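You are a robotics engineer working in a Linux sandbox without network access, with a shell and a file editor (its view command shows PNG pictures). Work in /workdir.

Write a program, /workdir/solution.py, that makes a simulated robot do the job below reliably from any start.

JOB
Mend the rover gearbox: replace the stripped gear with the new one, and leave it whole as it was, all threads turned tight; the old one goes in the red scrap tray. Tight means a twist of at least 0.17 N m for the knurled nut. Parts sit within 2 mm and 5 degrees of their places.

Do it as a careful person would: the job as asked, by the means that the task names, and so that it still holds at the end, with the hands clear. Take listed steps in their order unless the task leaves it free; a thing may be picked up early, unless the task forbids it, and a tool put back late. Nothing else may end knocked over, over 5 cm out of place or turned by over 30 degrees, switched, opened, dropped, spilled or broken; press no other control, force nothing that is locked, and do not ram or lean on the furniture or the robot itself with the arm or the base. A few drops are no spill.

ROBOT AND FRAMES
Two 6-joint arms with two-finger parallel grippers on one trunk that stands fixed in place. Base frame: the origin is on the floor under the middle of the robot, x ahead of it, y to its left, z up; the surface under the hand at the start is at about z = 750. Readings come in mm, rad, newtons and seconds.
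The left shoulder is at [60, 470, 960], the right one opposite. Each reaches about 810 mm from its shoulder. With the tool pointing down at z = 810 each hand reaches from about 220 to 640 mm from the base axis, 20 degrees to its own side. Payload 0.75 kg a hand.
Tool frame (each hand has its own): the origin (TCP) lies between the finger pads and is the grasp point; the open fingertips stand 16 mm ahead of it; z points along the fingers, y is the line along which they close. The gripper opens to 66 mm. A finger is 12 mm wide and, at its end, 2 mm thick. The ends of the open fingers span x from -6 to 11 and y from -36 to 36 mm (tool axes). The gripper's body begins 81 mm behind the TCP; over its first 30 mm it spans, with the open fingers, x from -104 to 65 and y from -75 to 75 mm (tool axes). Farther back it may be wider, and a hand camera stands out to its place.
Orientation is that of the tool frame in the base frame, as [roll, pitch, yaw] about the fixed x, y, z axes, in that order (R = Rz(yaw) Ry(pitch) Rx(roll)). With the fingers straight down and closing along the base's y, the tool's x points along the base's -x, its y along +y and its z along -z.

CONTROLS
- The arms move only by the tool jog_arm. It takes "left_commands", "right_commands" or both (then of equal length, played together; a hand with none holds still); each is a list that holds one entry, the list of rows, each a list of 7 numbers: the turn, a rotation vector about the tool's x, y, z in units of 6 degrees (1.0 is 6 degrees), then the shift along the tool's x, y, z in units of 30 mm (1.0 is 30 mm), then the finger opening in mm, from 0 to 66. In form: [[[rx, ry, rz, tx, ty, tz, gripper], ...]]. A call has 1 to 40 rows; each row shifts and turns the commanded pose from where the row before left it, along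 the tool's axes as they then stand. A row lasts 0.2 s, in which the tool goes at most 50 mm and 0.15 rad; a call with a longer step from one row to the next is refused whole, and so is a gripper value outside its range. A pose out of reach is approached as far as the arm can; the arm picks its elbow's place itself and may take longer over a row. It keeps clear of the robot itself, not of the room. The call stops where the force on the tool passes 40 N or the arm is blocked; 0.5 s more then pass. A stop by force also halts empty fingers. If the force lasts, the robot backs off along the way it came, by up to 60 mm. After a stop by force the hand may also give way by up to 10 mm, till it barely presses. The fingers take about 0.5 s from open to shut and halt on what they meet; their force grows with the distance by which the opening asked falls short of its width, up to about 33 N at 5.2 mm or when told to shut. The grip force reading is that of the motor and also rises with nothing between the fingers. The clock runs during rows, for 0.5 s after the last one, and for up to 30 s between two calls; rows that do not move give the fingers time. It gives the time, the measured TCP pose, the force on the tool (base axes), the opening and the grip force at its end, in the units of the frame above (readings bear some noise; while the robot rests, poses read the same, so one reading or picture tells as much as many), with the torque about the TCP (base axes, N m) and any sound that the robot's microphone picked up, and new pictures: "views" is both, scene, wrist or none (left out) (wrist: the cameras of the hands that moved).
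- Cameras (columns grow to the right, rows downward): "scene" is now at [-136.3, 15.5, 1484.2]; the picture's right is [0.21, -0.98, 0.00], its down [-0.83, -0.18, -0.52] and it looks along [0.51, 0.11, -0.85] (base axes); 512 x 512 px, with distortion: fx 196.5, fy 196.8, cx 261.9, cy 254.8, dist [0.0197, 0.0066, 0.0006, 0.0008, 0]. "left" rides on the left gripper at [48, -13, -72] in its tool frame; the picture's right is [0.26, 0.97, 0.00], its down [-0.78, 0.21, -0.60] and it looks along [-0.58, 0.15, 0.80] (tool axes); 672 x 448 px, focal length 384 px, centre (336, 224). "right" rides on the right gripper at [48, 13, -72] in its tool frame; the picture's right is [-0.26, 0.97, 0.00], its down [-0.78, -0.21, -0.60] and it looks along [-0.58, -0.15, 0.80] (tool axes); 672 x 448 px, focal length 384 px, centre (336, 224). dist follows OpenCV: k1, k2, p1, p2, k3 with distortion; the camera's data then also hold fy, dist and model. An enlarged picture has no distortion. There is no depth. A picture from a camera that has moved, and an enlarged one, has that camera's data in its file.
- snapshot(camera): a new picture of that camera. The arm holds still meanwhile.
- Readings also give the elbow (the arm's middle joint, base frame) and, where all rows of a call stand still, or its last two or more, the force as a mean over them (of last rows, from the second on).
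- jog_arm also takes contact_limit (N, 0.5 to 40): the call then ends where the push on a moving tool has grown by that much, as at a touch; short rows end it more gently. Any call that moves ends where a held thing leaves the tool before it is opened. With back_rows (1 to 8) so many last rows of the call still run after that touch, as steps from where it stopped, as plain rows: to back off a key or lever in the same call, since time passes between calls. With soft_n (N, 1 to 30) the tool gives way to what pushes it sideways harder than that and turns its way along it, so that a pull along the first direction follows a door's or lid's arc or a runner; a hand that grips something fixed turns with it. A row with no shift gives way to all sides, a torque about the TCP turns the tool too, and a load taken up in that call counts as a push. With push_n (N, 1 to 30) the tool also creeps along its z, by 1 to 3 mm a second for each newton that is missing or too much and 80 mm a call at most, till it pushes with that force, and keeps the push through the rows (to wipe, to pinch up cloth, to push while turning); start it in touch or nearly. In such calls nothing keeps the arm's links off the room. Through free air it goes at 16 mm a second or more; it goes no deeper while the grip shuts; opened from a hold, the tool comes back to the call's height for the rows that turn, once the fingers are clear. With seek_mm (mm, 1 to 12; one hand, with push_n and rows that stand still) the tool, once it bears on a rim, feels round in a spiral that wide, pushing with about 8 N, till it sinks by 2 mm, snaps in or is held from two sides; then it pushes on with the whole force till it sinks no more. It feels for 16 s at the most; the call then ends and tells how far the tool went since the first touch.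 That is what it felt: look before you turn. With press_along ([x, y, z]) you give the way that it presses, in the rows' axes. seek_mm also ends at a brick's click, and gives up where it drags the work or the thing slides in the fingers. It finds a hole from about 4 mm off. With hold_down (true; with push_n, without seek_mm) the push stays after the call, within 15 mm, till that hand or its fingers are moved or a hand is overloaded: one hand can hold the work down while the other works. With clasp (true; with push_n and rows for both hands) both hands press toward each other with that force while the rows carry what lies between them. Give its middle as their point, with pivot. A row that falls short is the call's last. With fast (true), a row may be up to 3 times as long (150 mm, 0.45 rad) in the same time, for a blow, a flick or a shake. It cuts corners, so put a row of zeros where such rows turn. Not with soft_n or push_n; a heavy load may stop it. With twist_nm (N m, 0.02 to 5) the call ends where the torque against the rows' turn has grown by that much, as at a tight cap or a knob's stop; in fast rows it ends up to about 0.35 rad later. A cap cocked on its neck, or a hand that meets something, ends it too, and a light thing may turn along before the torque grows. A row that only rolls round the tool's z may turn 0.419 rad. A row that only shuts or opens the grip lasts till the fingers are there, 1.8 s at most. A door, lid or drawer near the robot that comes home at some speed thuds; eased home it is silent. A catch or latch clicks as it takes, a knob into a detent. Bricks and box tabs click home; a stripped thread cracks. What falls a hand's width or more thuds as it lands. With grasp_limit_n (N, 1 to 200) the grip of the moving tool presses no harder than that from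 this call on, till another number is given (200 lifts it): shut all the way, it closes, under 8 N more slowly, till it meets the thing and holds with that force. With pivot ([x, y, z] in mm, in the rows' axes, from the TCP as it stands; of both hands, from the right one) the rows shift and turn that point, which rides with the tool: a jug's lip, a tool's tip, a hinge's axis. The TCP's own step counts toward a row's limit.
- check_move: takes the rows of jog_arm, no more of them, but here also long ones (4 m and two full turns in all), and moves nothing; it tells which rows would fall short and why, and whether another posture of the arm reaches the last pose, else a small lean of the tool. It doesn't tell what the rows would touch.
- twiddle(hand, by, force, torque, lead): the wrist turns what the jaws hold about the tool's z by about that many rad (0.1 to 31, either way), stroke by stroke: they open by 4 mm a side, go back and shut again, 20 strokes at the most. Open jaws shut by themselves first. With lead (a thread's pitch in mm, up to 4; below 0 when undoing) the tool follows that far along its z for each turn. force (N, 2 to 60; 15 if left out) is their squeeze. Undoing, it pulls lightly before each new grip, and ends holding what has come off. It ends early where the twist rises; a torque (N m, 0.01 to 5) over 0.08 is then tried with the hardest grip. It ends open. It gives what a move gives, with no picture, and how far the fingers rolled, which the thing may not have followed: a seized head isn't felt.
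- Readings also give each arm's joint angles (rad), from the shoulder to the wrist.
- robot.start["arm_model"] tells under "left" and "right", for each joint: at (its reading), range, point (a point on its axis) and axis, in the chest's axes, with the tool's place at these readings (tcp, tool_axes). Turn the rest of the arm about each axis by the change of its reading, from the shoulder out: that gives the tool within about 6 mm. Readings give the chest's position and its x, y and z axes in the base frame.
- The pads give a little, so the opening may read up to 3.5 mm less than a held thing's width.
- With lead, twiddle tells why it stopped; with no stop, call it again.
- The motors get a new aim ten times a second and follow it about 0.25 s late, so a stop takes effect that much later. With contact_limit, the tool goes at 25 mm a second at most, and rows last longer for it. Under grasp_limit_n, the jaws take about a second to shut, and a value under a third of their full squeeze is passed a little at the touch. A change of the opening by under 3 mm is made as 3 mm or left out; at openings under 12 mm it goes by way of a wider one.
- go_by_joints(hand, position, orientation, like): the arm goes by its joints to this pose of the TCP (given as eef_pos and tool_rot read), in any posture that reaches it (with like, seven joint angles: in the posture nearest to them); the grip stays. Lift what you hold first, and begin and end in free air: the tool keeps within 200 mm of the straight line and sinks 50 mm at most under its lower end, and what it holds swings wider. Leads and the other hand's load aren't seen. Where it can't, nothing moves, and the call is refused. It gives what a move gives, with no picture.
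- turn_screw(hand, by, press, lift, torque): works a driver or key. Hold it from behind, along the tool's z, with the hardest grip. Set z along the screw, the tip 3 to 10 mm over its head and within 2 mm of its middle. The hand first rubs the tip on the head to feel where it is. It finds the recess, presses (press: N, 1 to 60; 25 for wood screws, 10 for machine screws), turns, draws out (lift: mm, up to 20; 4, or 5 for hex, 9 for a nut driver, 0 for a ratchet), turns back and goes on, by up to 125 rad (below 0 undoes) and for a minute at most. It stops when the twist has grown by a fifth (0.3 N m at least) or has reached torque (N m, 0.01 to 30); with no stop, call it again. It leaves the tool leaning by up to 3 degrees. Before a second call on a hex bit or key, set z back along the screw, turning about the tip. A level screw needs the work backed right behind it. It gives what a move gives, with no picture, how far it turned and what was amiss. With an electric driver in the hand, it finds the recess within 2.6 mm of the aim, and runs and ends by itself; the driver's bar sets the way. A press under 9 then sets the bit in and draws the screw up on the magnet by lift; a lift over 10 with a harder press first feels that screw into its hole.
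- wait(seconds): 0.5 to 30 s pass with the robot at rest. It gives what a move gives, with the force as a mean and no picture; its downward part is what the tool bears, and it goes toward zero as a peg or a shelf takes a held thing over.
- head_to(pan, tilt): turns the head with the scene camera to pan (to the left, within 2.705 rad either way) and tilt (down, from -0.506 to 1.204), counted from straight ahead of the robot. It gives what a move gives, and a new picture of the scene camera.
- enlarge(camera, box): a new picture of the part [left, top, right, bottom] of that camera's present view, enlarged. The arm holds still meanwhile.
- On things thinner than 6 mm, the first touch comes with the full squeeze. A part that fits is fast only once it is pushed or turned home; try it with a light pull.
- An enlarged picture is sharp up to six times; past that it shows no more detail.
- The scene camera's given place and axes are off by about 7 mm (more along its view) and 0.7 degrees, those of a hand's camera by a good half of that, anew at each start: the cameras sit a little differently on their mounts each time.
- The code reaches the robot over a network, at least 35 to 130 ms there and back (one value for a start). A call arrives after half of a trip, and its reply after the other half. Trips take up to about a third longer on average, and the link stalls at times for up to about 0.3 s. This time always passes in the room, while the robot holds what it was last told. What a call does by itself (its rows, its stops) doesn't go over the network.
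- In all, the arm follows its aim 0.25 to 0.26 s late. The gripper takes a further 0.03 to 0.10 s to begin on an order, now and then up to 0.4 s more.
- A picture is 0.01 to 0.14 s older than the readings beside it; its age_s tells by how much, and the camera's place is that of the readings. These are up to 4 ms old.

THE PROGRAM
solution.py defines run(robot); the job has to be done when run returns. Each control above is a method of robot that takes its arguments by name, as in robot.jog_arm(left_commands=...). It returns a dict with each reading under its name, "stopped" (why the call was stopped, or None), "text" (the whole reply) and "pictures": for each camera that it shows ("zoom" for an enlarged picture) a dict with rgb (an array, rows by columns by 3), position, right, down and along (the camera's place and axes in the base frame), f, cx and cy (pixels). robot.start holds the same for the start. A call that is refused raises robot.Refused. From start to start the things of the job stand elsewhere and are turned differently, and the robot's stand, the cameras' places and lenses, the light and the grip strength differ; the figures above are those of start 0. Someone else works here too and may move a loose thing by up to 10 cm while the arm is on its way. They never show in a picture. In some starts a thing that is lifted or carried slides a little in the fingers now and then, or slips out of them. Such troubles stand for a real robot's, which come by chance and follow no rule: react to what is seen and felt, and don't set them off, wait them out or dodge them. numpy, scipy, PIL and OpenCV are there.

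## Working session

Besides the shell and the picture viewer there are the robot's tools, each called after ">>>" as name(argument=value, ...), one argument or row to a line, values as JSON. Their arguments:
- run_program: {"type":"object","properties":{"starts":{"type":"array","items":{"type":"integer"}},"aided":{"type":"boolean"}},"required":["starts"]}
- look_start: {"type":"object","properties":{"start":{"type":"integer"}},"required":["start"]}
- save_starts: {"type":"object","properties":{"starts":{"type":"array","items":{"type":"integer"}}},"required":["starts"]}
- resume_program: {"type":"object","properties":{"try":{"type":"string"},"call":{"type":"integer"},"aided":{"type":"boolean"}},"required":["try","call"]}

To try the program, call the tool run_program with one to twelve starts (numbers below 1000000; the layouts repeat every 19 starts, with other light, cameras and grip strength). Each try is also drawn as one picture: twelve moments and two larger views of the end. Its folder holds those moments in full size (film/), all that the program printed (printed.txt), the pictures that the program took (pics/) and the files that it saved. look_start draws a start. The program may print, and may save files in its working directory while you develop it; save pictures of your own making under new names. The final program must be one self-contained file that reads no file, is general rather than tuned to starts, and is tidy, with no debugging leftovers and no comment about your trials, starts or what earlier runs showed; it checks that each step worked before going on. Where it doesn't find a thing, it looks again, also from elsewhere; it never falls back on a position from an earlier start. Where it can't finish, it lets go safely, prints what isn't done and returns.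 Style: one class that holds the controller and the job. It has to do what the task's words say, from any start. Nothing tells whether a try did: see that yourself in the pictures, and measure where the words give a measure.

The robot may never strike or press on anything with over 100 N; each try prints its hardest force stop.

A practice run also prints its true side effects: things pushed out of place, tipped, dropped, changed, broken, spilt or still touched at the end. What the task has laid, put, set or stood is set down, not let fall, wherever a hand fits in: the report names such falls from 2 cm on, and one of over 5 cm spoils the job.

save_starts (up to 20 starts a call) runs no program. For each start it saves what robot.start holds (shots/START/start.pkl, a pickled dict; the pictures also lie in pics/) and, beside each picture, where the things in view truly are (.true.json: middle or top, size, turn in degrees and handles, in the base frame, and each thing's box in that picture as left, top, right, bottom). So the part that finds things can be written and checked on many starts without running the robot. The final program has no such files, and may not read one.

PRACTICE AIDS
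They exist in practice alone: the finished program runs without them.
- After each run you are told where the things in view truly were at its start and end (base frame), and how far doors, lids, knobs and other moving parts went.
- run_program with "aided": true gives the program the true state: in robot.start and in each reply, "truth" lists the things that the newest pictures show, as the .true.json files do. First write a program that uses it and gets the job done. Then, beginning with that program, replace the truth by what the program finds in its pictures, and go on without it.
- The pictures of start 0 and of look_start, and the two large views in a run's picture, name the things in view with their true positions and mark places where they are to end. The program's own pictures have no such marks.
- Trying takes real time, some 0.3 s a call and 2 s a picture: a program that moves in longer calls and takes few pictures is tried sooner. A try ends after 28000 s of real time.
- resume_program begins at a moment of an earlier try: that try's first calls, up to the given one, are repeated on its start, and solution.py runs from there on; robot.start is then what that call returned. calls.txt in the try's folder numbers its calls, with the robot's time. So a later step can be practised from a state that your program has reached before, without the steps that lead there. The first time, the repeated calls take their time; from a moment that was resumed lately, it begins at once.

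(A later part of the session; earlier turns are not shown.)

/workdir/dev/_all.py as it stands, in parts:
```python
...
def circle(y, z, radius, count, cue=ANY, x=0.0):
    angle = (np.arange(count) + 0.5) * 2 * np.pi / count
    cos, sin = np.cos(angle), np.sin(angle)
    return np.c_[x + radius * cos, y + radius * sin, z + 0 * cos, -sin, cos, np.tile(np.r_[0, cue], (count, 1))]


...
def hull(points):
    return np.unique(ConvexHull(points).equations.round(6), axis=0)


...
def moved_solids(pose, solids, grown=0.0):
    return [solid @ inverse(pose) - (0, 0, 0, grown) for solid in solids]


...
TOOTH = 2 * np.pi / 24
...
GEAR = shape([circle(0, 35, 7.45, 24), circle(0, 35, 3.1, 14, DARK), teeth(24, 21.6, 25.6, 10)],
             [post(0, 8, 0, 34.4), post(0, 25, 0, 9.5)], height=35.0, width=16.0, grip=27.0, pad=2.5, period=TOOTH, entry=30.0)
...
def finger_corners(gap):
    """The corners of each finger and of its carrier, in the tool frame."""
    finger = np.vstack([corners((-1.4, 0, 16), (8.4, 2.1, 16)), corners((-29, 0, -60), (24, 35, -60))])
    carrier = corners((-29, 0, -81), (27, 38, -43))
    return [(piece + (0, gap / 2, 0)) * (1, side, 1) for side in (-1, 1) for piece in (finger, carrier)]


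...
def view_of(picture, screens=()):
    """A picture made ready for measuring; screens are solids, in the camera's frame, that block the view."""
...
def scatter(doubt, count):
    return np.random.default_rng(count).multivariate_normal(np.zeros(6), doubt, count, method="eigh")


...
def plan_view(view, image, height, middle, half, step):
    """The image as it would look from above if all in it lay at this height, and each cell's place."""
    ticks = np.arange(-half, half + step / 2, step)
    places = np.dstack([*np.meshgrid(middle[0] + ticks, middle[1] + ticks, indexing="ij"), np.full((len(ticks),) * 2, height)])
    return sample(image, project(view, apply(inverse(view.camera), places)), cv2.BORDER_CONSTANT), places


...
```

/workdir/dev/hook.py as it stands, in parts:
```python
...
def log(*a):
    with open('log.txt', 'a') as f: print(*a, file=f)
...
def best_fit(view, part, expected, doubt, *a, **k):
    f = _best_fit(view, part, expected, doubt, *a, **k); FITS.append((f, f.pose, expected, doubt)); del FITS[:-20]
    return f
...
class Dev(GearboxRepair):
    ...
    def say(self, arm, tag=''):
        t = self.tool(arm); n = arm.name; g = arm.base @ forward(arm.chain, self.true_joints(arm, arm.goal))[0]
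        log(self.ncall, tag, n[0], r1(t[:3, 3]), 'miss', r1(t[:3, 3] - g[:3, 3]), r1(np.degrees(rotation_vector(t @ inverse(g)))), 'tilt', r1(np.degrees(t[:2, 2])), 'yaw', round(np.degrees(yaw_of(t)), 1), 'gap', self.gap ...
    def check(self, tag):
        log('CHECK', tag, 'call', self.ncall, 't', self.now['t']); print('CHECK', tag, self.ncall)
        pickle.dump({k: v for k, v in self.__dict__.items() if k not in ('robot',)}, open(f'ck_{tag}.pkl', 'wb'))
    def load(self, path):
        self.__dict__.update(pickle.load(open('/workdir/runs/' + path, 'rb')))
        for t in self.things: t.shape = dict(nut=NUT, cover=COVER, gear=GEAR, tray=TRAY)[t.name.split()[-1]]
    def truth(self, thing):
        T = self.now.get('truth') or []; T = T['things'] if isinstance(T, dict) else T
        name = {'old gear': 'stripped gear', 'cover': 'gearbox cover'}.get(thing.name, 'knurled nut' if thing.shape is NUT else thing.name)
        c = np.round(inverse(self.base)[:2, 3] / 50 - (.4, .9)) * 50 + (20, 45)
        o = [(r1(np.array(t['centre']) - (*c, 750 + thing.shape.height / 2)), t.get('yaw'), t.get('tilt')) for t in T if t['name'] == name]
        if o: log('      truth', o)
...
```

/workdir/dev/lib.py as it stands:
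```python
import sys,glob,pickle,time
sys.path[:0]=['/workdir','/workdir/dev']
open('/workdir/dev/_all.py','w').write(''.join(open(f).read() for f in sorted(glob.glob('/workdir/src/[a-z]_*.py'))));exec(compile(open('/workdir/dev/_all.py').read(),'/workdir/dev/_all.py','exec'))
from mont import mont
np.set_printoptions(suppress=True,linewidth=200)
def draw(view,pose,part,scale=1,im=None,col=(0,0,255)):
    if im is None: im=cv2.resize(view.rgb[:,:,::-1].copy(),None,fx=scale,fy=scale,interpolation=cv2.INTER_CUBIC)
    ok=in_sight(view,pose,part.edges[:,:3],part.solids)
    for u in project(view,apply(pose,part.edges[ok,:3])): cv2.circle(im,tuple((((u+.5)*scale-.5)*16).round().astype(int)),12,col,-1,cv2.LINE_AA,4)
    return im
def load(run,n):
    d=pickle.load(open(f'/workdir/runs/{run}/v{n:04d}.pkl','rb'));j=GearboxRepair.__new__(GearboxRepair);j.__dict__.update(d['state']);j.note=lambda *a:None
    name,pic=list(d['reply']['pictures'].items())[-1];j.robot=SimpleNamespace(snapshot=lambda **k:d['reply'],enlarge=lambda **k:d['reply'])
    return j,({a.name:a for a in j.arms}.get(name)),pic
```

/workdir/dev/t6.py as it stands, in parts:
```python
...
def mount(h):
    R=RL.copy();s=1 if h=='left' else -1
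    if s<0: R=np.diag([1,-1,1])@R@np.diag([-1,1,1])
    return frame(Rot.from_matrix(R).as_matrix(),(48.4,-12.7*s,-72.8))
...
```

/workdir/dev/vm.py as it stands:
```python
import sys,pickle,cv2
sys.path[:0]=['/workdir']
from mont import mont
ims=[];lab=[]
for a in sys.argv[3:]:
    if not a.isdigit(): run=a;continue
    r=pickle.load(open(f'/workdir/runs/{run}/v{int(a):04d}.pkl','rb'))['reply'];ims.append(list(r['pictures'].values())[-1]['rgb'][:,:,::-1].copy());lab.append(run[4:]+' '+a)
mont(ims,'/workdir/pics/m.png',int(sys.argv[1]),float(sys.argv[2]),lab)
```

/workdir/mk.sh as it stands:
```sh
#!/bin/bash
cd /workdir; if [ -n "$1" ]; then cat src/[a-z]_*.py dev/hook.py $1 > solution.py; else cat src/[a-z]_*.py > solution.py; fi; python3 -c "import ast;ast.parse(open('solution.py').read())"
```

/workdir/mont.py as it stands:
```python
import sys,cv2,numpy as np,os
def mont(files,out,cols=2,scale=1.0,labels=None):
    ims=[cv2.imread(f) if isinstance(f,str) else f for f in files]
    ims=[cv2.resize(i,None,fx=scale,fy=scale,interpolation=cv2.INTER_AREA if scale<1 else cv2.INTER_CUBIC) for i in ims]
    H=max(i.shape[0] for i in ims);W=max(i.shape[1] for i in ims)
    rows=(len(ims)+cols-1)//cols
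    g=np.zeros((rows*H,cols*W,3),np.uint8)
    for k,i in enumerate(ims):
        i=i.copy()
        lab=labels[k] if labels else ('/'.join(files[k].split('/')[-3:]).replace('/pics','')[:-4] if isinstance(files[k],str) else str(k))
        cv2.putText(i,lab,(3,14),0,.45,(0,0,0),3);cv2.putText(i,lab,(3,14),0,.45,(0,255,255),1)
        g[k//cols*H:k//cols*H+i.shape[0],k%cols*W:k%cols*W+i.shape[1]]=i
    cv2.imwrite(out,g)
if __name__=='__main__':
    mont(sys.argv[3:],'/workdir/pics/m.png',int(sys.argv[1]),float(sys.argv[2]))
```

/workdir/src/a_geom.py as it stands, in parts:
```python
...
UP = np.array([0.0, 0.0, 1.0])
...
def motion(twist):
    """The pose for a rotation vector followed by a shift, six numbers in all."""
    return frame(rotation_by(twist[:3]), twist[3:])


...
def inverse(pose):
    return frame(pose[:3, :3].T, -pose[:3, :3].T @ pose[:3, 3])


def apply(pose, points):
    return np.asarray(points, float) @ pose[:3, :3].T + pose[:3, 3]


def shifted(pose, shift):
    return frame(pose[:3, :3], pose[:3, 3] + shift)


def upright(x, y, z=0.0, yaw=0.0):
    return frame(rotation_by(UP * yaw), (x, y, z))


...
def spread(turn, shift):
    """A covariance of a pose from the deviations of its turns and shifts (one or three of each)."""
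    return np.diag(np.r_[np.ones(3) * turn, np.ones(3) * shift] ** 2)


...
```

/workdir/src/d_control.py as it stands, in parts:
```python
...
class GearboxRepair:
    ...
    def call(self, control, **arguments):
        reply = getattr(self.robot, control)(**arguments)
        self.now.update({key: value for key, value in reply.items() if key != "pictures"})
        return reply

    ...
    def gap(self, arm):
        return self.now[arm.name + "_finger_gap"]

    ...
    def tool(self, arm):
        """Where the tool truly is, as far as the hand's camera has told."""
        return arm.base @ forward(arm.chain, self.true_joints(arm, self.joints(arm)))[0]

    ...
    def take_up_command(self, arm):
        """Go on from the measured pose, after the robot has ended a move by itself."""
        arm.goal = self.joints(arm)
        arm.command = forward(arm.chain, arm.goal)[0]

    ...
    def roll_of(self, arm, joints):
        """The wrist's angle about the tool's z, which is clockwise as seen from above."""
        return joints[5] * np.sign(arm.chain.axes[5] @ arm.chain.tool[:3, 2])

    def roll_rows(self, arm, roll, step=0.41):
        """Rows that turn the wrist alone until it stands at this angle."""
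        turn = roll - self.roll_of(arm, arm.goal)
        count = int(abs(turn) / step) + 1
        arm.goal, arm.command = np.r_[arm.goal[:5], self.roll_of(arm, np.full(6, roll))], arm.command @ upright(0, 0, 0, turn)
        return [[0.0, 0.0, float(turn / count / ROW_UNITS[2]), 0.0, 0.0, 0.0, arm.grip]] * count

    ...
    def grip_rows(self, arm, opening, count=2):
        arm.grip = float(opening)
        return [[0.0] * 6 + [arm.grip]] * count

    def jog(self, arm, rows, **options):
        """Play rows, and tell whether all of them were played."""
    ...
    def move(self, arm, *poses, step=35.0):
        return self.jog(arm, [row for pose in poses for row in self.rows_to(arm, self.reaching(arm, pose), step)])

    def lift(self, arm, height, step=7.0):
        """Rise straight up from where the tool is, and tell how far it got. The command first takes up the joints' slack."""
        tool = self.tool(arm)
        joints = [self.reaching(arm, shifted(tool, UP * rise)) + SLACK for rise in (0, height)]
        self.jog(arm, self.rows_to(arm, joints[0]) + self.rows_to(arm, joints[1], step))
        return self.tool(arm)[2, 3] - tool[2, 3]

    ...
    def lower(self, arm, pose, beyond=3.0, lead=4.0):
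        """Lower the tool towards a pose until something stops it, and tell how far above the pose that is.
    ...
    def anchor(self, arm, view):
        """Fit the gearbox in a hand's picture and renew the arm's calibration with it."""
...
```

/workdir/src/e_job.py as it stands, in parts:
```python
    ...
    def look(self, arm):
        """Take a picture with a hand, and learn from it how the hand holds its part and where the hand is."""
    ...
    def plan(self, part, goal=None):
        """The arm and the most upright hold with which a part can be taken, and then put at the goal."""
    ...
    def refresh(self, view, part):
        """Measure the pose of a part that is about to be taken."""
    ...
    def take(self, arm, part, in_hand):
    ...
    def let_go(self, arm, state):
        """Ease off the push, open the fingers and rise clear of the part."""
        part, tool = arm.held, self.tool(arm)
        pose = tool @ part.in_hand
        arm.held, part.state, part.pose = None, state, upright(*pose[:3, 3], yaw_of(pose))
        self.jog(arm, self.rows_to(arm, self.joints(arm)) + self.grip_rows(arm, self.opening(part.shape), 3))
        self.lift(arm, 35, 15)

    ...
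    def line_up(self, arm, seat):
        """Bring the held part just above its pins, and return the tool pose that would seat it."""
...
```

```bash
cd /workdir; cat > dev/lg.sh <<'E'
#!/bin/bash
# lg.sh run from to : compact log
sed -n "/$2/,/$3/p" /workdir/runs/$1/log.txt | sed 's/ lag \[.*//; s/\] \[[-0-9., ]*\] tilt/] tilt/; s/, /,/g; s/  */ /g; s/ tilt \[[-0-9.,]*\] from.*//' | grep -v "^## .* approach\|-> approach\|^## .* lift" | cut -c1-150
E
chmod +x dev/lg.sh; dev/lg.sh 014_start3 "CHECK gear_held" "raised" | grep -v "jog[56] " | head -50; grep "> lower" runs/014_start3/log.txt | cut -c1-20 | tr '\n' ' '; python3 dev/vm.py 2 1 014_start3 140 142 144 162
```

```text
CHECK gear_held call 158 t 291.7
## 158 put_in ['left']
159 jog10 l [-2.9,-16.2,163.8] miss [-4.4,5.2,-5.1] tilt [-0.1,0.5] yaw -52.3 gap 13.9 F [-4.1,4.2,-0.3] 0.06
160 hold new gear OK 43 0.55 grip point [2.13,-0.4,9.77] moved [-0.01,-0.02,-0.07] tilt [-0.6,0.3] turned [0.1,-0.0,0.1]
 truth [([-4.0,-16.0,123.5],-120.0,1)]
160 sight l OK 31 0.63 [-0.01,-0.01,-0.27] [-0.7,-0.5,1.0] maha 2.1
163 hold new gear OK 42 0.53 grip point [2.23,-0.4,9.64] moved [0.1,-0.0,-0.14] tilt [-0.6,0.3] turned [-0.0,0.0,-0.1]
 truth [([1.0,-21.0,109.5],-120.0,0)]
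163 sight l -- 28 0.64 [-0.03,-0.04,-0.16] [-0.0,-0.2,1.1] maha 1.4
## 164 lower ['left',[1.6,-21.5,113.7]]
165 jog2 l [1.9,-22.1,143.7] miss [0.4,-0.6,-0.6] tilt [0.4,-0.1] yaw -52.4 gap 13.8 F [-0.1,0.3,1.6] 0.04
166 jog2 l [1.3,-21.4,138.5] miss [-0.3,0.1,-1.2] tilt [0.3,-0.0] yaw -52.4 gap 13.8 F [-0.1,-0.5,0.8] 0.01
167 jog2 l [0.9,-21.0,136.0] miss [-0.6,0.5,1.5] tilt [0.2,0.1] yaw -52.4 gap 13.8 F [-1.3,0.7,4.9] 0.01
168 jog1 l [0.8,-20.9,135.4] miss [-0.7,0.6,3.4] tilt [0.2,0.1] yaw -52.4 gap 13.8 F [-3.3,2.5,5.8] 0.05
## -> lower 21.708147935468105
169 jog4 l [-0.2,-20.5,148.7] miss [-4.0,3.5,-21.6] tilt [-0.4,0.6] yaw -52.4 gap 13.8 F [-1.1,-1.1,-1.9] -0.02
170 jog1 l [-1.6,-18.5,154.2] miss [-3.3,2.8,-14.4] tilt [-0.8,1.3] yaw -48.0 gap 13.8 F [-1.8,1.6,-1.0] -0.09
171 hold new gear OK 43 0.55 grip point [2.18,-0.41,9.66] moved [-0.05,-0.01,0.02] tilt [-0.6,0.2] turned [-0.0,0.0,0.0]
 truth [([-2.0,-17.0,114.5],-116.0,2)]
171 sight l -- 29 0.58 [0.12,-0.0,-0.11] [0.5,0.9,0.3] maha 2.1
173 hold new gear OK 39 0.5 grip point [2.15,-0.42,9.76] moved [-0.03,-0.01,0.1] tilt [-0.8,0.3] turned [0.1,0.2,0.0]
 truth [([1.0,-21.0,106.5],-116.0,0)]
173 sight l -- 28 0.61 [-0.01,-0.12,-0.11] [0.4,0.0,1.0] maha 1.1
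## 175 lower ['left',[1.6,-21.2,113.8]]
176 jog2 l [2.1,-21.4,144.8] miss [0.4,-0.2,0.3] tilt [0.7,-0.2] yaw -47.5 gap 13.8 F [1.2,-1.9,0.9] 0.08
177 jog2 l [1.9,-21.3,139.6] miss [0.3,-0.0,-1.2] tilt [0.5,-0.0] yaw -47.5 gap 13.8 F [0.1,0.6,1.4] 0.05
178 jog2 l [2.6,-22.0,136.9] miss [1.0,-0.7,1.3] tilt [0.7,-0.2] yaw -47.5 gap 13.8 F [0.6,-0.7,6.6] 0.05
179 jog1 l [2.9,-22.3,137.4] miss [1.3,-1.0,4.5] tilt [0.8,-0.3] yaw -47.5 gap 13.8 F [0.3,-0.4,12.2] -0.01
## -> lower 23.607762502126093
180 jog4 l [3.0,-22.6,153.4] miss [-2.9,2.8,-17.0] tilt [0.4,0.2] yaw -47.4 gap 13.8 F [-0.8,1.5,-1.5] -0.05
181 jog2 l [-0.4,-19.6,154.7] miss [-2.2,1.5,-14.0] tilt [-0.6,1.1] yaw -42.8 gap 13.8 F [-0.3,1.2,-2.4] -0.05
182 hold new gear OK 38 0.48 grip point [2.18,-0.44,9.57] moved [0.03,-0.02,-0.19] tilt [-1.1,0.2] turned [-0.1,0.3,-0.0]
 truth [([-1.0,-18.0,113.5],-111.0,2)]
182 sight l -- 27 0.58 [0.06,-0.04,-0.1] [0.6,0.5,0.2] maha 1.2
184 hold new gear OK 41 0.51 grip point [2.31,-0.46,9.38] moved [0.12,-0.02,-0.19] tilt [-1.1,0.3] turned [0.0,-0.0,0.0]
 truth [([2.0,-21.0,107.5],-110.0,0)]
184 sight l -- 23 0.58 [-0.01,-0.11,-0.12] [0.3,0.1,1.0] maha 1.2
## 188 lower ['left',[1.9,-21.1,113.4]]
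189 jog2 l [2.5,-21.7,143.8] miss [0.6,-0.5,0.2] tilt [0.7,-0.3] yaw -42.4 gap 13.8 F [0.1,-1.1,1.6] 0.05
190 jog2 l [2.4,-21.5,139.6] miss [0.5,-0.4,-0.2] tilt [0.7,-0.3] yaw -42.4 gap 13.8 F [-0.8,-1.1,1.3] 0.03
191 jog2 l [2.6,-21.7,137.6] miss [0.7,-0.6,2.1] tilt [0.7,-0.4] yaw -42.4 gap 13.8 F [-1.6,1.2,5.6] 0.02
192 jog1 l [2.7,-21.9,137.6] miss [0.8,-0.7,4.0] tilt [0.7,-0.4] yaw -42.4 gap 13.8 F [0.7,-0.8,11.3] 0.0
## -> lower 24.227909479937978
193 jog4 l [2.2,-21.8,149.9] miss [-3.5,3.2,-20.2] tilt [0.2,0.1] yaw -42.4 gap 13.8 F [-0.7,0.1,-2.1] -0.04
194 jog1 l [-0.8,-18.6,151.7] miss [-2.6,2.6,-16.8] tilt [-0.7,1.1] yaw -44.3 gap 13.8 F [-0.5,0.1,-2.3] 0.08
195 hold new gear OK 39 0.5 grip point [2.14,-0.43,9.61] moved [-0.17,0.03,0.24] tilt [-1.1,0.2] turned [-0.0,0.0,-0.0]
 truth [([-1.0,-17.0,110.5],-112.0,2)]
195 sight l -- 28 0.58 [-0.03,-0.02,-0.05] [0.1,-0.1,0.3] maha 0.1
197 hold new gear OK 40 0.5 grip point [2.15,-0.44,9.61] moved [0.01,-0.01,-0.0] tilt [-1.1,0.3] turned [0.0,0.0,-0.0]
 truth [([2.0,-21.0,108.5],-112.0,0)]
##   -> lower -2.194 ##   -> lower -1.082 ##   -> lower 0.2244 ##   -> lower 10.966 ##   -> lower 21.708 ##   -> lower 23.607 ##   -> lower 24.227 ##   -> lower 23.371 ##   -> lower 23.214 ##   -> lower 23.242 ##   -> lower 23.746 Traceback (most recent call last):
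  File "/workdir/dev/vm.py", line 7, in <module>
    r=pickle.load(open(f'/workdir/runs/{run}/v{int(a):04d}.pkl','rb'))['reply'];ims.append(list(r['pictures'].values())[-1]['rgb'][:,:,::-1].copy());lab.append(run[4:]+' '+a)
                  ~~~~^^^^^^^^^^^^^^^^^^^^^^^^^^^^^^^^^^^^^^^^^^^^^^^
FileNotFoundError: [Errno 2] No such file or directory: '/workdir/runs/014_start3/v0140.pkl'
```

```bash
cd /workdir; ls runs/014_start3/v01[3-7]* | xargs -n1 basename | tr '\n' ' '; dev/lg.sh 014_start3 "CHECK open" "CHECK gear_held" | grep -v "jog[56] \|jog10 " | head -70
```

```text
v0131.pkl v0133.pkl v0138.pkl v0142.pkl v0144.pkl v0146.pkl v0148.pkl v0150.pkl v0158.pkl v0160.pkl v0163.pkl v0171.pkl v0173.pkl CHECK open call 117 t 232.1
## 117 find ['scrap tray']
118 jog4 l [-114.2,176.5,164.9] miss [-3.1,5.7,-10.1] tilt [-1.0,0.7] yaw -88.8 gap 66.0 F [0.1,0.1,-1.0] -0.03
119 jog15 l [-145.6,329.3,250.2] miss [-3.2,1.1,-8.3] tilt [-2.6,1.4] yaw -2.3 gap 66.0 F [0.9,-0.5,-0.8] -0.01
120 fit scrap tray OK 66 0.52 [43.5,-226.2,-8.4] yaw 7.1
 truth [([38.0,-225.0,0.0],-173.0,0)]
## 120 plan ['old gear',[43.5,-226.2,-4.4]]
## -> ('right',20.1) 0.2 s
## 120 take ['right','old gear',[11.8,0.0,35.4]]
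121 jog17 r [-0.5,-23.1,158.7] miss [0.1,-2.1,-0.6] tilt [9.9,16.6] yaw 59.7 gap 36.0 F [-3.8,-6.2,-1.1] -0.02
122 sight r -- 17 0.42 [0.09,0.02,0.14] [-0.2,0.6,0.9] maha 0.4
122 fit old gear OK 47 0.52 [0.4,-20.7,76.6] yaw 7.4
 truth [([2.0,-20.0,76.5],-90.0,0)]
123 jog7 r [-2.4,-18.1,129.3] miss [-2.1,3.4,5.4] tilt [12.1,15.8] yaw 53.0 gap 36.0 F [-0.5,-1.2,1.0] 0.01
125 sight r -- 25 0.57 [0.17,-0.1,0.29] [-2.1,1.2,2.2] maha 0.9
125 fit old gear OK 63 0.52 [0.6,-22.1,76.9] yaw 7.2
 truth [([2.0,-20.0,76.5],-90.0,0)]
129 jog2 r [-0.6,-23.3,112.7] miss [-0.6,-0.4,-1.4] tilt [12.1,15.6] yaw 52.6 gap 14.7 F [-3.4,-7.3,1.9] 0.01
130 jog7 r [-1.2,-24.9,143.0] miss [-2.6,-4.4,-27.8] tilt [12.0,15.3] yaw 52.6 gap 14.7 F [0.6,1.2,-1.8] 0.0
131 hold old gear OK 49 0.55 grip point [1.42,-0.15,8.5] moved [0.07,-0.15,-0.38] tilt [-20.5,-0.4] turned [-0.1,0.9,0.6]
 truth [([1.0,-22.0,108.5],-91.0,0)]
131 sight r -- 20 0.56 [-0.0,0.03,0.13] [-1.4,0.5,-0.2] maha 0.2
## 131 set_down ['right',[43.5,-226.2,-4.4]]
132 jog16 r [42.9,-224.4,72.0] miss [1.1,1.8,1.0] tilt [20.7,3.0] yaw 8.4 gap 14.7 F [0.2,0.7,0.7] 0.04
133 hold old gear OK 50 0.56 grip point [1.48,-0.17,8.39] moved [0.07,-0.02,-0.11] tilt [-20.4,-0.5] turned [-0.1,-0.1,-0.1]
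 truth [([50.0,-221.0,32.5],-135.0,1)]
133 sight r -- 0 0.0 [0.0,0.0,0.0] [0.0,0.0,0.0] maha 0.0
## 134 lower ['right',[41.8,-226.2,31.0],'']
135 jog2 r [45.3,-223.6,41.9] miss [3.5,2.6,3.6] tilt [21.1,3.1] yaw 8.3 gap 14.5 F [-1.6,-0.5,8.1] 0.01
## -> lower 10.966493986244899
## 135 let_go ['right','']
136 jog4 r [46.1,-222.3,39.0] miss [0.8,1.2,-2.9] tilt [21.3,3.5] yaw 8.5 gap 35.5 F [-0.2,-0.8,1.3] 0.0
137 jog4 r [46.3,-220.8,70.1] miss [-5.9,-4.0,-20.5] tilt [21.4,3.9] yaw 8.7 gap 35.5 F [-0.9,-0.1,-2.1] -0.01
138 sight r -- 0 0.0 [0.0,0.0,0.0] [0.0,0.0,0.0] maha 0.0
138 fit old gear OK 62 0.62 [46.6,-223.0,7.1] yaw -38.7
 truth [([53.0,-219.0,3.5],-136.0,0)]
CHECK scrapped call 138 t 263.9
139 jog3 r [42.8,-223.7,154.7] miss [-3.5,-2.9,-20.3] tilt [20.1,3.3] yaw 8.9 gap 35.5 F [-0.3,0.1,-1.8] -0.02
140 jog11 r [-141.7,-514.9,261.9] miss [3.2,-1.8,-8.0] tilt [-0.7,2.2] yaw -4.4 gap 65.5 F [2.2,1.1,1.3] -0.04
141 jog14 l [-10.6,66.6,157.9] miss [-0.6,6.6,-2.1] tilt [-0.7,0.5] yaw -79.2 gap 66.0 F [-2.0,1.9,0.7] 0.03
142 sight l OK 78 0.63 [0.09,0.01,-0.18] [-1.1,-0.2,-0.4] maha 1.4
143 jog12 l [-47.1,3.4,150.9] miss [2.9,3.4,0.9] tilt [0.0,-0.1] yaw -16.8 gap 66.0 F [-0.3,-1.0,1.7] -0.08
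144 sight l OK 53 0.55 [0.22,0.1,-0.24] [-1.2,0.4,-0.8] maha 1.6
145 jog8 l [-11.9,4.5,141.1] miss [-1.9,-0.5,1.1] tilt [-0.2,0.2] yaw -45.5 gap 66.0 F [0.8,-0.5,0.4] 0.05
146 sight l OK 40 0.55 [-0.15,-0.07,-0.19] [-0.1,-1.1,1.6] maha 2.5
## 146 plan ['new gear',[0.0,-20.0,77.0]]
## -> ('left',0.0) 0.1 s
## 146 take ['left','new gear',[2.5,0.0,37.0]]
147 jog9 l [-87.4,12.2,83.0] miss [1.5,1.6,0.3] tilt [-0.1,0.1] yaw -19.9 gap 36.0 F [0.7,-1.0,0.6] -0.03
148 sight l -- 29 0.65 [0.04,0.04,0.11] [0.9,0.4,-0.6] maha 0.6
148 fit new gear OK 83 0.62 [-91.4,10.4,-0.2] yaw -5.2
 truth [([-91.0,12.0,-0.5],-88.0,0)]
150 sight l -- 23 0.76 [-0.0,-0.0,0.11] [0.8,0.2,-0.5] maha 0.3
150 fit new gear -- 22 0.17 [-92.6,11.9,-0.8] yaw 0.1
150 fit new gear OK 56 0.45 [-93.7,10.7,4.0] yaw -5.3
 truth [([-91.0,12.0,-0.5],-88.0,0)]
156 jog2 l [-91.4,10.5,40.8] miss [0.0,0.7,-0.2] tilt [0.1,0.1] yaw -20.2 gap 13.9 F [-0.4,-1.1,6.1] -0.03
157 jog4 l [-91.7,11.6,58.5] miss [-5.5,7.9,-16.2] tilt [0.1,0.2] yaw -20.1 gap 13.9 F [-0.2,-0.1,-1.8] -0.03
158 hold new gear OK 50 0.63 grip point [2.14,-0.38,9.84] moved [-0.15,-0.38,0.06] tilt [-0.6,0.2] turned [0.1,0.6,0.0]
 truth [([-91.0,14.0,17.5],-88.0,0)]
158 sight l -- 0 0.0 [0.0,0.0,0.0] [0.0,0.0,0.0] maha 0.0
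CHECK gear_held call 158 t 291.7
```

```bash
cd /workdir; python3 dev/vm.py 2 1 014_start3 142 146 150 163
```

```text
(no output)
```

View /workdir/pics/m.png

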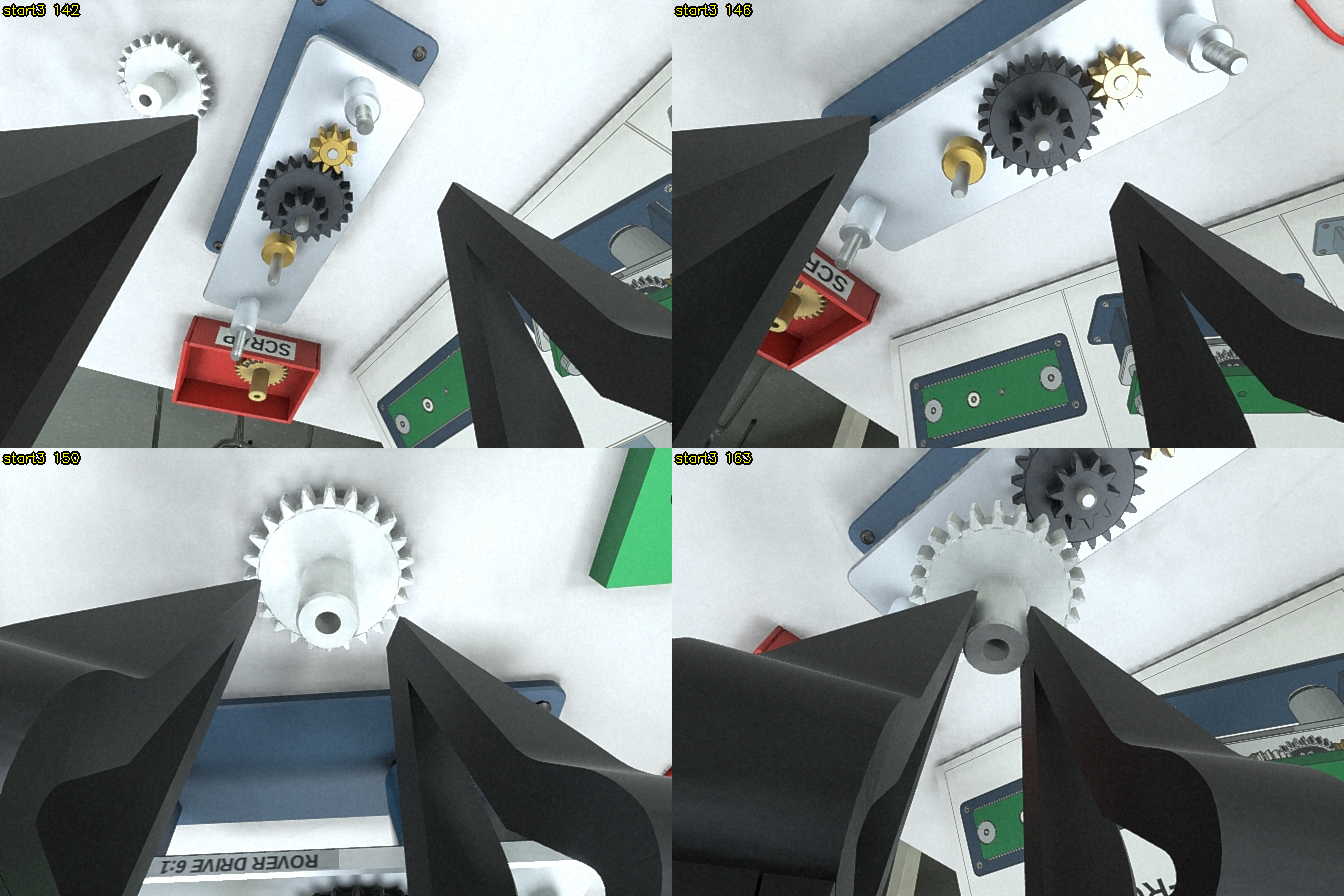

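```bash
cd /workdir; cat > dev/e5.py <<'E'
def resync(j, arm):
    n = arm.name
    r = j.call('go_by_joints', hand=n, position=j.now[n + '_eef_pos'], orientation=j.now[n + '_tool_rot'], like=j.now[n + '_joint angles'])
def run(robot):
    j = Dev.__new__(Dev); j.robot = robot; j.load('014_start3/ck_gear_held.pkl'); j.now.update({k: v for k, v in robot.start.items() if k != 'pictures'}); L, R = j.arms
    a, part = L, j.new_gear; GEAR.entry = 23.5
    try:
        for k, (off, seek) in enumerate([((0, 0), 3), ((1.2, 0), 3), ((0, -1.5), 5), ((-1.5, 1.5), 5), ((0, 0), 0), ((1, 1), 0)]):
            pose = j.line_up(a, shifted(part.seat, (*off, 0))); log('TRIAL', off, seek)
            if seek:
                r = j.call('jog_arm', left_commands=[j.grip_rows(a, 0, 3)], push_n=8, seek_mm=seek); log(r['text'].split('head pan')[1]); j.say(a, 'seek')
                log('  above', j.tool(a)[2, 3] - pose[2, 3]); j.take_up_command(a)
                j.call('snapshot', camera='left'); j.truth(part)
                j.jog(a, j.grip_rows(a, 0, 1))
            else:
                j.move(a, shifted(pose, UP * 20), step=3)
                for i in range(6):
                    r0 = j.roll_of(a, a.goal); j.jog(a, j.roll_rows(a, r0 + .4) + j.roll_rows(a, r0 - .4) + j.roll_rows(a, r0))
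                    if j.tool(a)[2, 3] - pose[2, 3] < 21.5: break
                j.lower(a, pose, 3, 5)
            j.lift(a, pose[2, 3] + 40 - j.tool(a)[2, 3])
        pose = j.line_up(a, part.seat)
        r = j.call('jog_arm', left_commands=[j.grip_rows(a, 0, 3)], push_n=8, seek_mm=4); log(r['text'].split('head pan')[1]); j.say(a, 'seek'); j.take_up_command(a)
        j.let_go(a, 'seated'); j.refresh(j.look(a), part); j.check('gear')
        a, h = j.plan(j.cover, j.cover.seat); j.take(a, j.cover, h); j.check('cover_held'); part = j.cover
        for k, (off, seek) in enumerate([((0, 0), 0), ((0, 0), 4), ((1, 1), 4), ((0, 0), 0)]):
            pose = j.line_up(a, shifted(part.seat, (*off, 0))); log('TRIAL', off, seek)
            if seek:
                r = j.call('jog_arm', **{a.name + '_commands': [j.grip_rows(a, 0, 3)]}, push_n=8, seek_mm=seek); log(r['text'].split('head pan')[1]); j.say(a, 'seek')
                log('  above', j.tool(a)[2, 3] - pose[2, 3]); j.take_up_command(a)
            else: j.lower(a, pose, 3, 5)
            j.call('snapshot', camera='left'); j.truth(part)
            j.lift(a, pose[2, 3] + 40 - j.tool(a)[2, 3])
    except Exception: log(traceback.format_exc()); print(traceback.format_exc()[-300:])
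E
./mk.sh dev/e5.py
```

```text
(no output)
```

>>> resume_program(
  try="014_start3",
  call=158,
  aided=true,
)

```text
start 3: the program ran to its end; ended at 393 s after 51 calls; force stops 0; side effects: none; picture: runs/015_start3/film.png
truly, at the start (base frame, mm): double gear middle [420.0, 110.0, 827.0], turned -90.0 degrees; new gear middle [329.0, 107.0, 767.0], turned -88.0 degrees; gearbox cover middle [420.0, 95.0, 844.0], turned -90.0 degrees; knurled nut middle [420.0, 167.0, 856.0], turned -90.0 degrees; knurled nut middle [420.0, 23.0, 856.0], turned -90.0 degrees; stripped gear middle [422.0, 75.0, 844.0], turned -90.0 degrees; red scrap tray top [458.0, -130.0, 754.0], turned -173.0 degrees; scrap tray middle [458.0, -130.0, 765.0], turned -173.0 degrees; red jumper lead middle [461.0, 296.0, 752.0]; leaflet middle [665.0, 102.0, 883.0], turned -93.0 degrees; black jumper lead middle [405.0, 540.0, 752.0]
truly, at the end (base frame, mm): double gear middle [420.0, 110.0, 827.0], turned -93.0 degrees; new gear middle [420.0, 76.0, 844.0], turned -120.0 degrees; gearbox cover middle [311.0, 274.0, 755.0], turned -89.0 degrees; knurled nut middle [407.0, 407.0, 757.0], turned -25.0 degrees; knurled nut middle [325.0, 431.0, 757.0], turned -40.0 degrees; stripped gear middle [473.0, -124.0, 771.0], turned -136.0 degrees; red scrap tray top [458.0, -130.0, 754.0], turned -173.0 degrees; scrap tray middle [458.0, -130.0, 765.0], turned -173.0 degrees; leaflet middle [665.0, 102.0, 883.0], turned -93.0 degrees; red jumper lead middle [461.0, 296.0, 752.0]
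ws, **o)
                ~~~~~~~~~~~~~~~~~^^^^^^^^^^^^^^^^^^^^^^
  File "solution.py", line 615, in jog
    self.lose(arm)
    ~~~~~~~~~^^^^^
  File "solution.py", line 621, in lose
    raise LookupError(f"the {part.name} slipped from the fingers")
LookupError: the new gear slipped from the fingers
```

```bash
cd /workdir; ls runs | tail -3; cat runs/015_start3/log.txt | sed 's/ lag \[.*//; s/\] \[[-0-9., ]*\] tilt/] tilt/; s/, /,/g; s/  */ /g' | grep -v "^## .* approach\|-> approach\|^## .* lift\|sight\|jog[56] \|tilt: \|^$\|\^\|File\|hold new" | cut -c1-330 | head -80
```

```text
014_start3
014_start7
015_start3
159 jog10 l [-1.5,-17.7,159.2] miss [-3.0,3.7,-3.1] tilt [0.1,0.2] yaw -52.1 gap 13.9 F [-1.6,3.1,0.3] 0.07
 truth [([-2.0,-18.0,119.5],-120.0,0)]
 truth [([1.0,-21.0,101.5],-120.0,0)]
TRIAL (0,0) 3
169 jog_arm STOPPED stopped in row 3 (left hand): it sank and bears again,or is held from two sides; the commanded pose is now the measured one
stopped in row 3 (left hand): it sank and bears again,or is held from two sides; the commanded pose is now the measured one
169 seek l [-0.8,-19.2,117.0] miss [-2.5,2.3,-24.0] tilt [1.5,-1.1] yaw -52.3 gap 13.8 F [-1.2,0.4,-0.6] 0.0
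 above 3.4511612886744416
 truth [([0.0,-19.0,77.5],-120.0,2)]
171 jog1 l [-0.8,-19.2,117.0] miss [0.0,0.0,0.0] tilt [1.5,-1.1] yaw -52.3 gap 13.8 F [0.1,0.9,-1.5] -0.02
172 jog7 l [-2.4,-17.9,150.3] miss [-4.6,4.5,-19.8] tilt [1.1,-0.8] yaw -52.2 gap 13.8 F [0.3,-0.5,-2.1] -0.05
173 jog1 l [-2.6,-18.6,157.3] miss [-5.5,2.9,-4.7] tilt [0.2,-0.1] yaw -52.1 gap 13.8 F [-4.2,3.3,-1.1] 0.04
 truth [([-3.0,-18.0,117.5],-120.0,1)]
 truth [([2.0,-21.0,101.5],-120.0,1)]
TRIAL (1.2,0) 3
180 jog_arm STOPPED stopped in row 3 (left hand): it sank and bears again,or is held from two sides; the commanded pose is now the measured one
stopped in row 3 (left hand): it sank and bears again,or is held from two sides; the commanded pose is now the measured one
180 seek l [-0.5,-19.4,117.1] miss [-3.0,1.8,-24.2] tilt [1.1,-1.1] yaw -52.7 gap 13.8 F [-1.0,0.1,-0.6] 0.0
 above 3.3084631614160713
 truth [([0.0,-19.0,77.5],-120.0,1)]
182 jog1 l [-0.5,-19.4,117.1] miss [0.0,0.0,0.0] tilt [1.1,-1.1] yaw -52.7 gap 13.8 F [0.1,0.3,-0.3] 0.01
183 jog7 l [-0.9,-18.6,150.8] miss [-3.5,4.0,-19.6] tilt [0.9,-1.0] yaw -52.6 gap 13.8 F [-0.2,-0.8,-2.6] -0.02
184 jog1 l [-0.7,-19.0,157.5] miss [-2.0,3.6,-4.8] tilt [-0.2,0.3] yaw -52.5 gap 13.8 F [-5.1,4.2,-0.6] -0.05
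 truth [([-1.0,-19.0,118.5],-120.0,1)]
 truth [([2.0,-22.0,102.5],-120.0,1)]
TRIAL (0,-1.5) 5
192 jog_arm STOPPED stopped in row 3 (left hand): it sank and bears again,or is held from two sides; the commanded pose is now the measured one
stopped in row 3 (left hand): it sank and bears again,or is held from two sides; the commanded pose is now the measured one
192 seek l [-0.2,-19.1,117.7] miss [-1.6,3.6,-23.3] tilt [1.6,-1.5] yaw -52.5 gap 13.8 F [-0.9,0.2,-0.7] -0.01
 above 4.233820368040128
 truth [([0.0,-19.0,77.5],-120.0,1)]
194 jog1 l [-0.4,-18.9,116.6] miss [-0.1,0.1,-1.1] tilt [1.6,-1.4] yaw -52.5 gap 13.8 F [-1.0,1.2,-0.3] -0.04
195 jog7 l [-0.7,-19.0,147.7] miss [-3.5,3.1,-22.3] tilt [1.1,-1.1] yaw -52.4 gap 13.8 F [-0.6,-0.7,-2.4] -0.05
196 jog1 l [-3.0,-17.8,155.8] miss [-2.8,1.9,-6.1] tilt [0.2,-0.3] yaw -52.4 gap 13.8 F [-3.6,3.9,0.2] 0.03
 truth [([-3.0,-17.0,115.5],-120.0,1)]
 truth [([-1.0,-21.0,100.5],-120.0,0)]
TRIAL (-1.5,1.5) 5
205 seek l [-1.8,-18.8,116.8] miss [-1.5,0.7,-24.1] tilt [3.0,-3.5] yaw -51.9 gap 13.8 F [13.1,-10.7,5.9] -0.05
 above 3.3568788120752657
 truth [([0.0,-19.0,77.5],-120.0,2)]
207 jog1 l [-1.3,-18.8,116.8] miss [0.5,-0.0,0.0] tilt [3.1,-3.5] yaw -52.0 gap 13.8 F [12.1,-10.6,5.7] -0.03
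208 jog7 l [-5.7,-14.2,128.9] miss [-7.6,7.9,-41.2] tilt [1.8,-1.6] yaw -51.3 gap 13.9 F [13.6,-11.6,-19.4] 0.06
209 jog_arm STOPPED stopped in row 1 (left hand): the held thing left the tool; the commanded pose is now the measured one
209 jog1 l [-14.9,-13.3,144.8] miss [0.0,0.0,0.0] tilt [-1.4,1.5] yaw -52.6 gap 0.0 F [0.4,0.0,-0.9] 0.0
Traceback (most recent call last):
LookupError: the new gear slipped from the fingers
```

```bash
cd /workdir; for n in 169 205; do sed -n "/^--- $n /,/^--- $((n+1)) /p" runs/015_start3/trace.txt | grep -v "^right\|^chest\|elbow" | cut -c1-400; done; grep -A1 "^--- 168 \|^--- 204 " runs/015_start3/trace.txt; cd dev; cat > t9.py <<'E'
from lib import *
ims=[]
for n in (158,163):
    j,a,pic=load('014_start3',n); p=a.held; p.shape=GEAR
    view=view_of(pic, moved_solids(inverse(a.mount), [hull(piece) for piece in finger_corners(j.gap(a))], 1.0))
    for dz in (0,4):
        e=inverse(a.mount)@shifted(p.in_hand,(0,0,dz))
        d=spread((.02,.02,.1),(1.5,1.5,.3))
        f=best_fit(view,GEAR,e,d,[e@upright(0,0,0,k*TOOTH/3)@motion(t) for k in(-1,0,1) for t in scatter(d,5)])
        print(n,dz,round(f.support),round(f.share,2),apply(a.mount@f.pose,(0,0,27)).round(1))
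        ims.append(draw(view,f.pose,GEAR,3)[100:760,650:1300])
mont(ims,'/workdir/pics/m.png',2,1,['']*4)
E
python3 t9.py
```

```text
--- 169 jog_arm {'left_commands': 3, 'push_n': 8, 'seek_mm': 3}
t: 315.1
left_eef_pos: [417.6, 72.3, 867.9]
left_tool_rot: [-3.138, 0.058, 2.255]
left_ft_force: [-1.2, 0.4, -0.6]
left_mean force: [0.44, -0.81, 7.12]
left_wrist_torque: [-0.01, -0.03, 0.0]
left_finger_gap: 13.8
left_grasp_force: 32.8
left_joint angles: [0.836, 0.688, 0.0, 1.178, 0.007, 1.22, -0.052]
left joints allow a turn about the tool's z of: [2.967, -2.967]
the left tool went since the first touch: [-3.2, 2.1, -19.8]
head pan, tilt: [0.002, 0.951]
stopped in row 3 (left hand): it sank and bears again, or is held from two sides; the commanded pose is now the measured one
--- 170 snapshot {'camera': 'left'}
--- 205 jog_arm {'left_commands': 3, 'push_n': 8, 'seek_mm': 5}
t: 388.6
left_eef_pos: [416.9, 72.9, 867.3]
left_tool_rot: [-3.133, 0.107, 2.264]
left_ft_force: [13.1, -10.7, 5.9]
left_mean force: [-1.22, 0.21, 8.26]
left_wrist_torque: [-0.05, -0.07, -0.05]
left_finger_gap: 13.8
left_grasp_force: 32.9
left_joint angles: [0.834, 0.651, 0.0, 1.248, 0.016, 1.14, -0.051]
left joints allow a turn about the tool's z of: [2.967, -2.967]
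the left tool went since the first touch: [-1.2, 1.1, 0.1]
head pan, tilt: [0.002, 0.951]
--- 206 snapshot {'camera': 'left'}
--- 168 jog_arm {'left_commands': 6}
t: 307.0
--
--- 204 jog_arm {'left_commands': 6}
t: 369.8
158 0 50 0.64 [ 2.2 -0.4  9.8]
158 4 17 0.19 [ 3.7 -0.6 13.8]
163 0 41 0.52 [ 2.2 -0.4  9.7]
163 4 26 0.3 [ 3.6 -0.8 13.8]
```

View /workdir/pics/m.png

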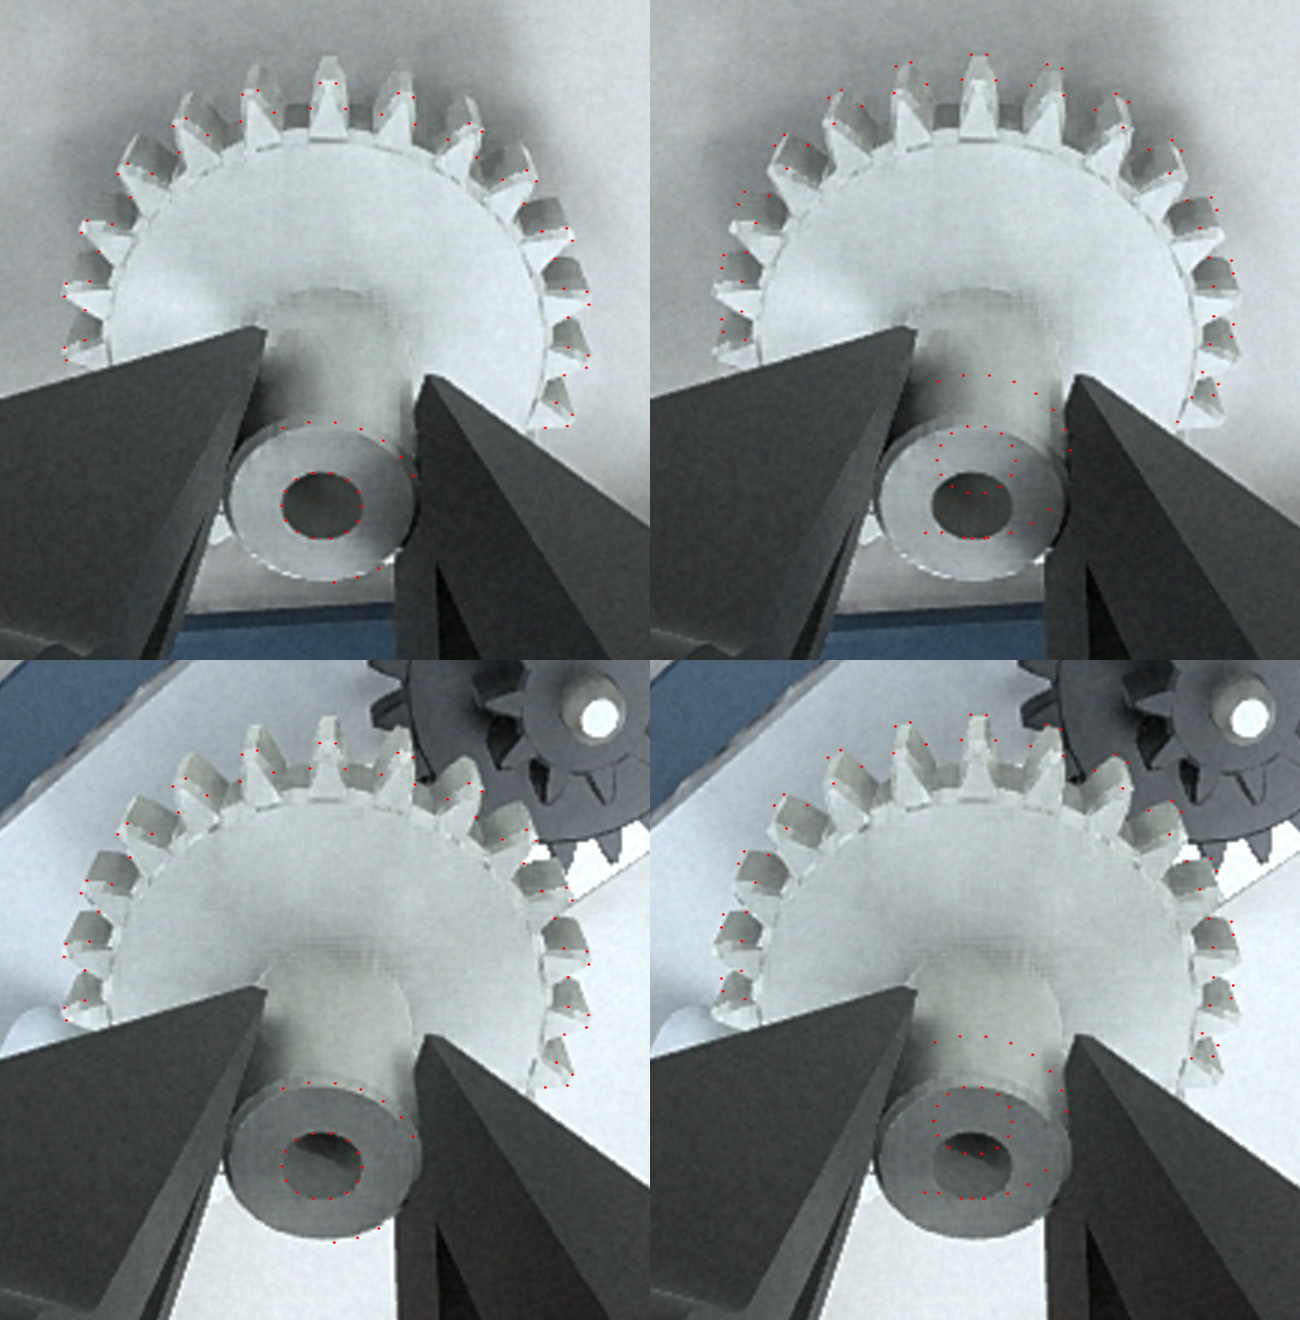

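```bash
cd /workdir/dev; cat > t10.py <<'E'
from lib import *
def rect(view,pose,z,half,px,rings):
    v=SimpleNamespace(**vars(view)); v.camera=inverse(pose)
    im,_=plan_view(v,view.rgb[:,:,::-1].astype(np.float32),z,(0,0),half,1/px)
    im=np.clip((im-np.percentile(im,2))/(np.percentile(im,99)-np.percentile(im,2))*255,0,255).astype(np.uint8).copy(); c=half*px
    for r in rings:
        for a in np.arange(0,6.28,.15): cv2.circle(im,(int(round(c+r*px*np.cos(a))),int(round(c+r*px*np.sin(a)))),1,(0,0,255),-1)
    return cv2.resize(im,(440,440),interpolation=cv2.INTER_AREA)
if __name__=='__main__':
    ims=[]
    j,a,pic=load('014_start3',158); p=a.held; view=view_of(pic)
    e=inverse(a.mount)@p.in_hand; hub=apply(e,(0,0,35))
    e2=shifted(e,hub/np.linalg.norm(hub)*4.5); print(apply(a.mount@e2,(0,0,27)))
    ims+=[rect(view,e2,35,11,20,(3.25,7.5,8)),rect(view,e2,10,30,8,(8,21.5,26))]
    j,a,pic=load('014_start3',142); view=view_of(pic); j.anchor(a,view); cam=inverse(a.sights[-1].camera)
    f=best_fit(view,GEAR,cam@upright(-91,12),spread((1e-4,1e-4,.2),(2,2,.01)),[cam@upright(-91+x,12+y,0,k*TOOTH/3) for k in range(3) for x in(-1,1) for y in (-1,1)]); print((inverse(cam)@f.pose)[:3,3],f.share)
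    ims+=[rect(view,f.pose,10,30,8,(8,21.5,26))]
    j,a,pic=load('014_start3',131); p=a.held; view=view_of(pic); e=inverse(a.mount)@p.in_hand
    ims+=[rect(view,e,35,11,20,(3.25,7.5,8)),rect(view,e,10,30,8,(8,21.5,26))]
    j,a,pic=load('014_start3',122); view=view_of(pic); cam=inverse(j.tool(a)@a.mount)
    f=best_fit(view,GEAR,cam@upright(0,-20,77,.12),spread((1e-4,1e-4,.2),(2,2,.01))); print((inverse(cam)@f.pose)[:3,3],f.share)
    ims+=[rect(view,f.pose,10,30,8,(8,21.5,26))]
    mont(ims,'/workdir/pics/m.png',3,1,['']*6)
E
python3 t10.py
```

```text
[-0.1170349   0.5718809  13.53396457]
[-90.45313224  11.94819527   0.00003345] 0.4452413035353855
[  0.24806003 -20.90227708  76.99995521] 0.49563894306385403
```

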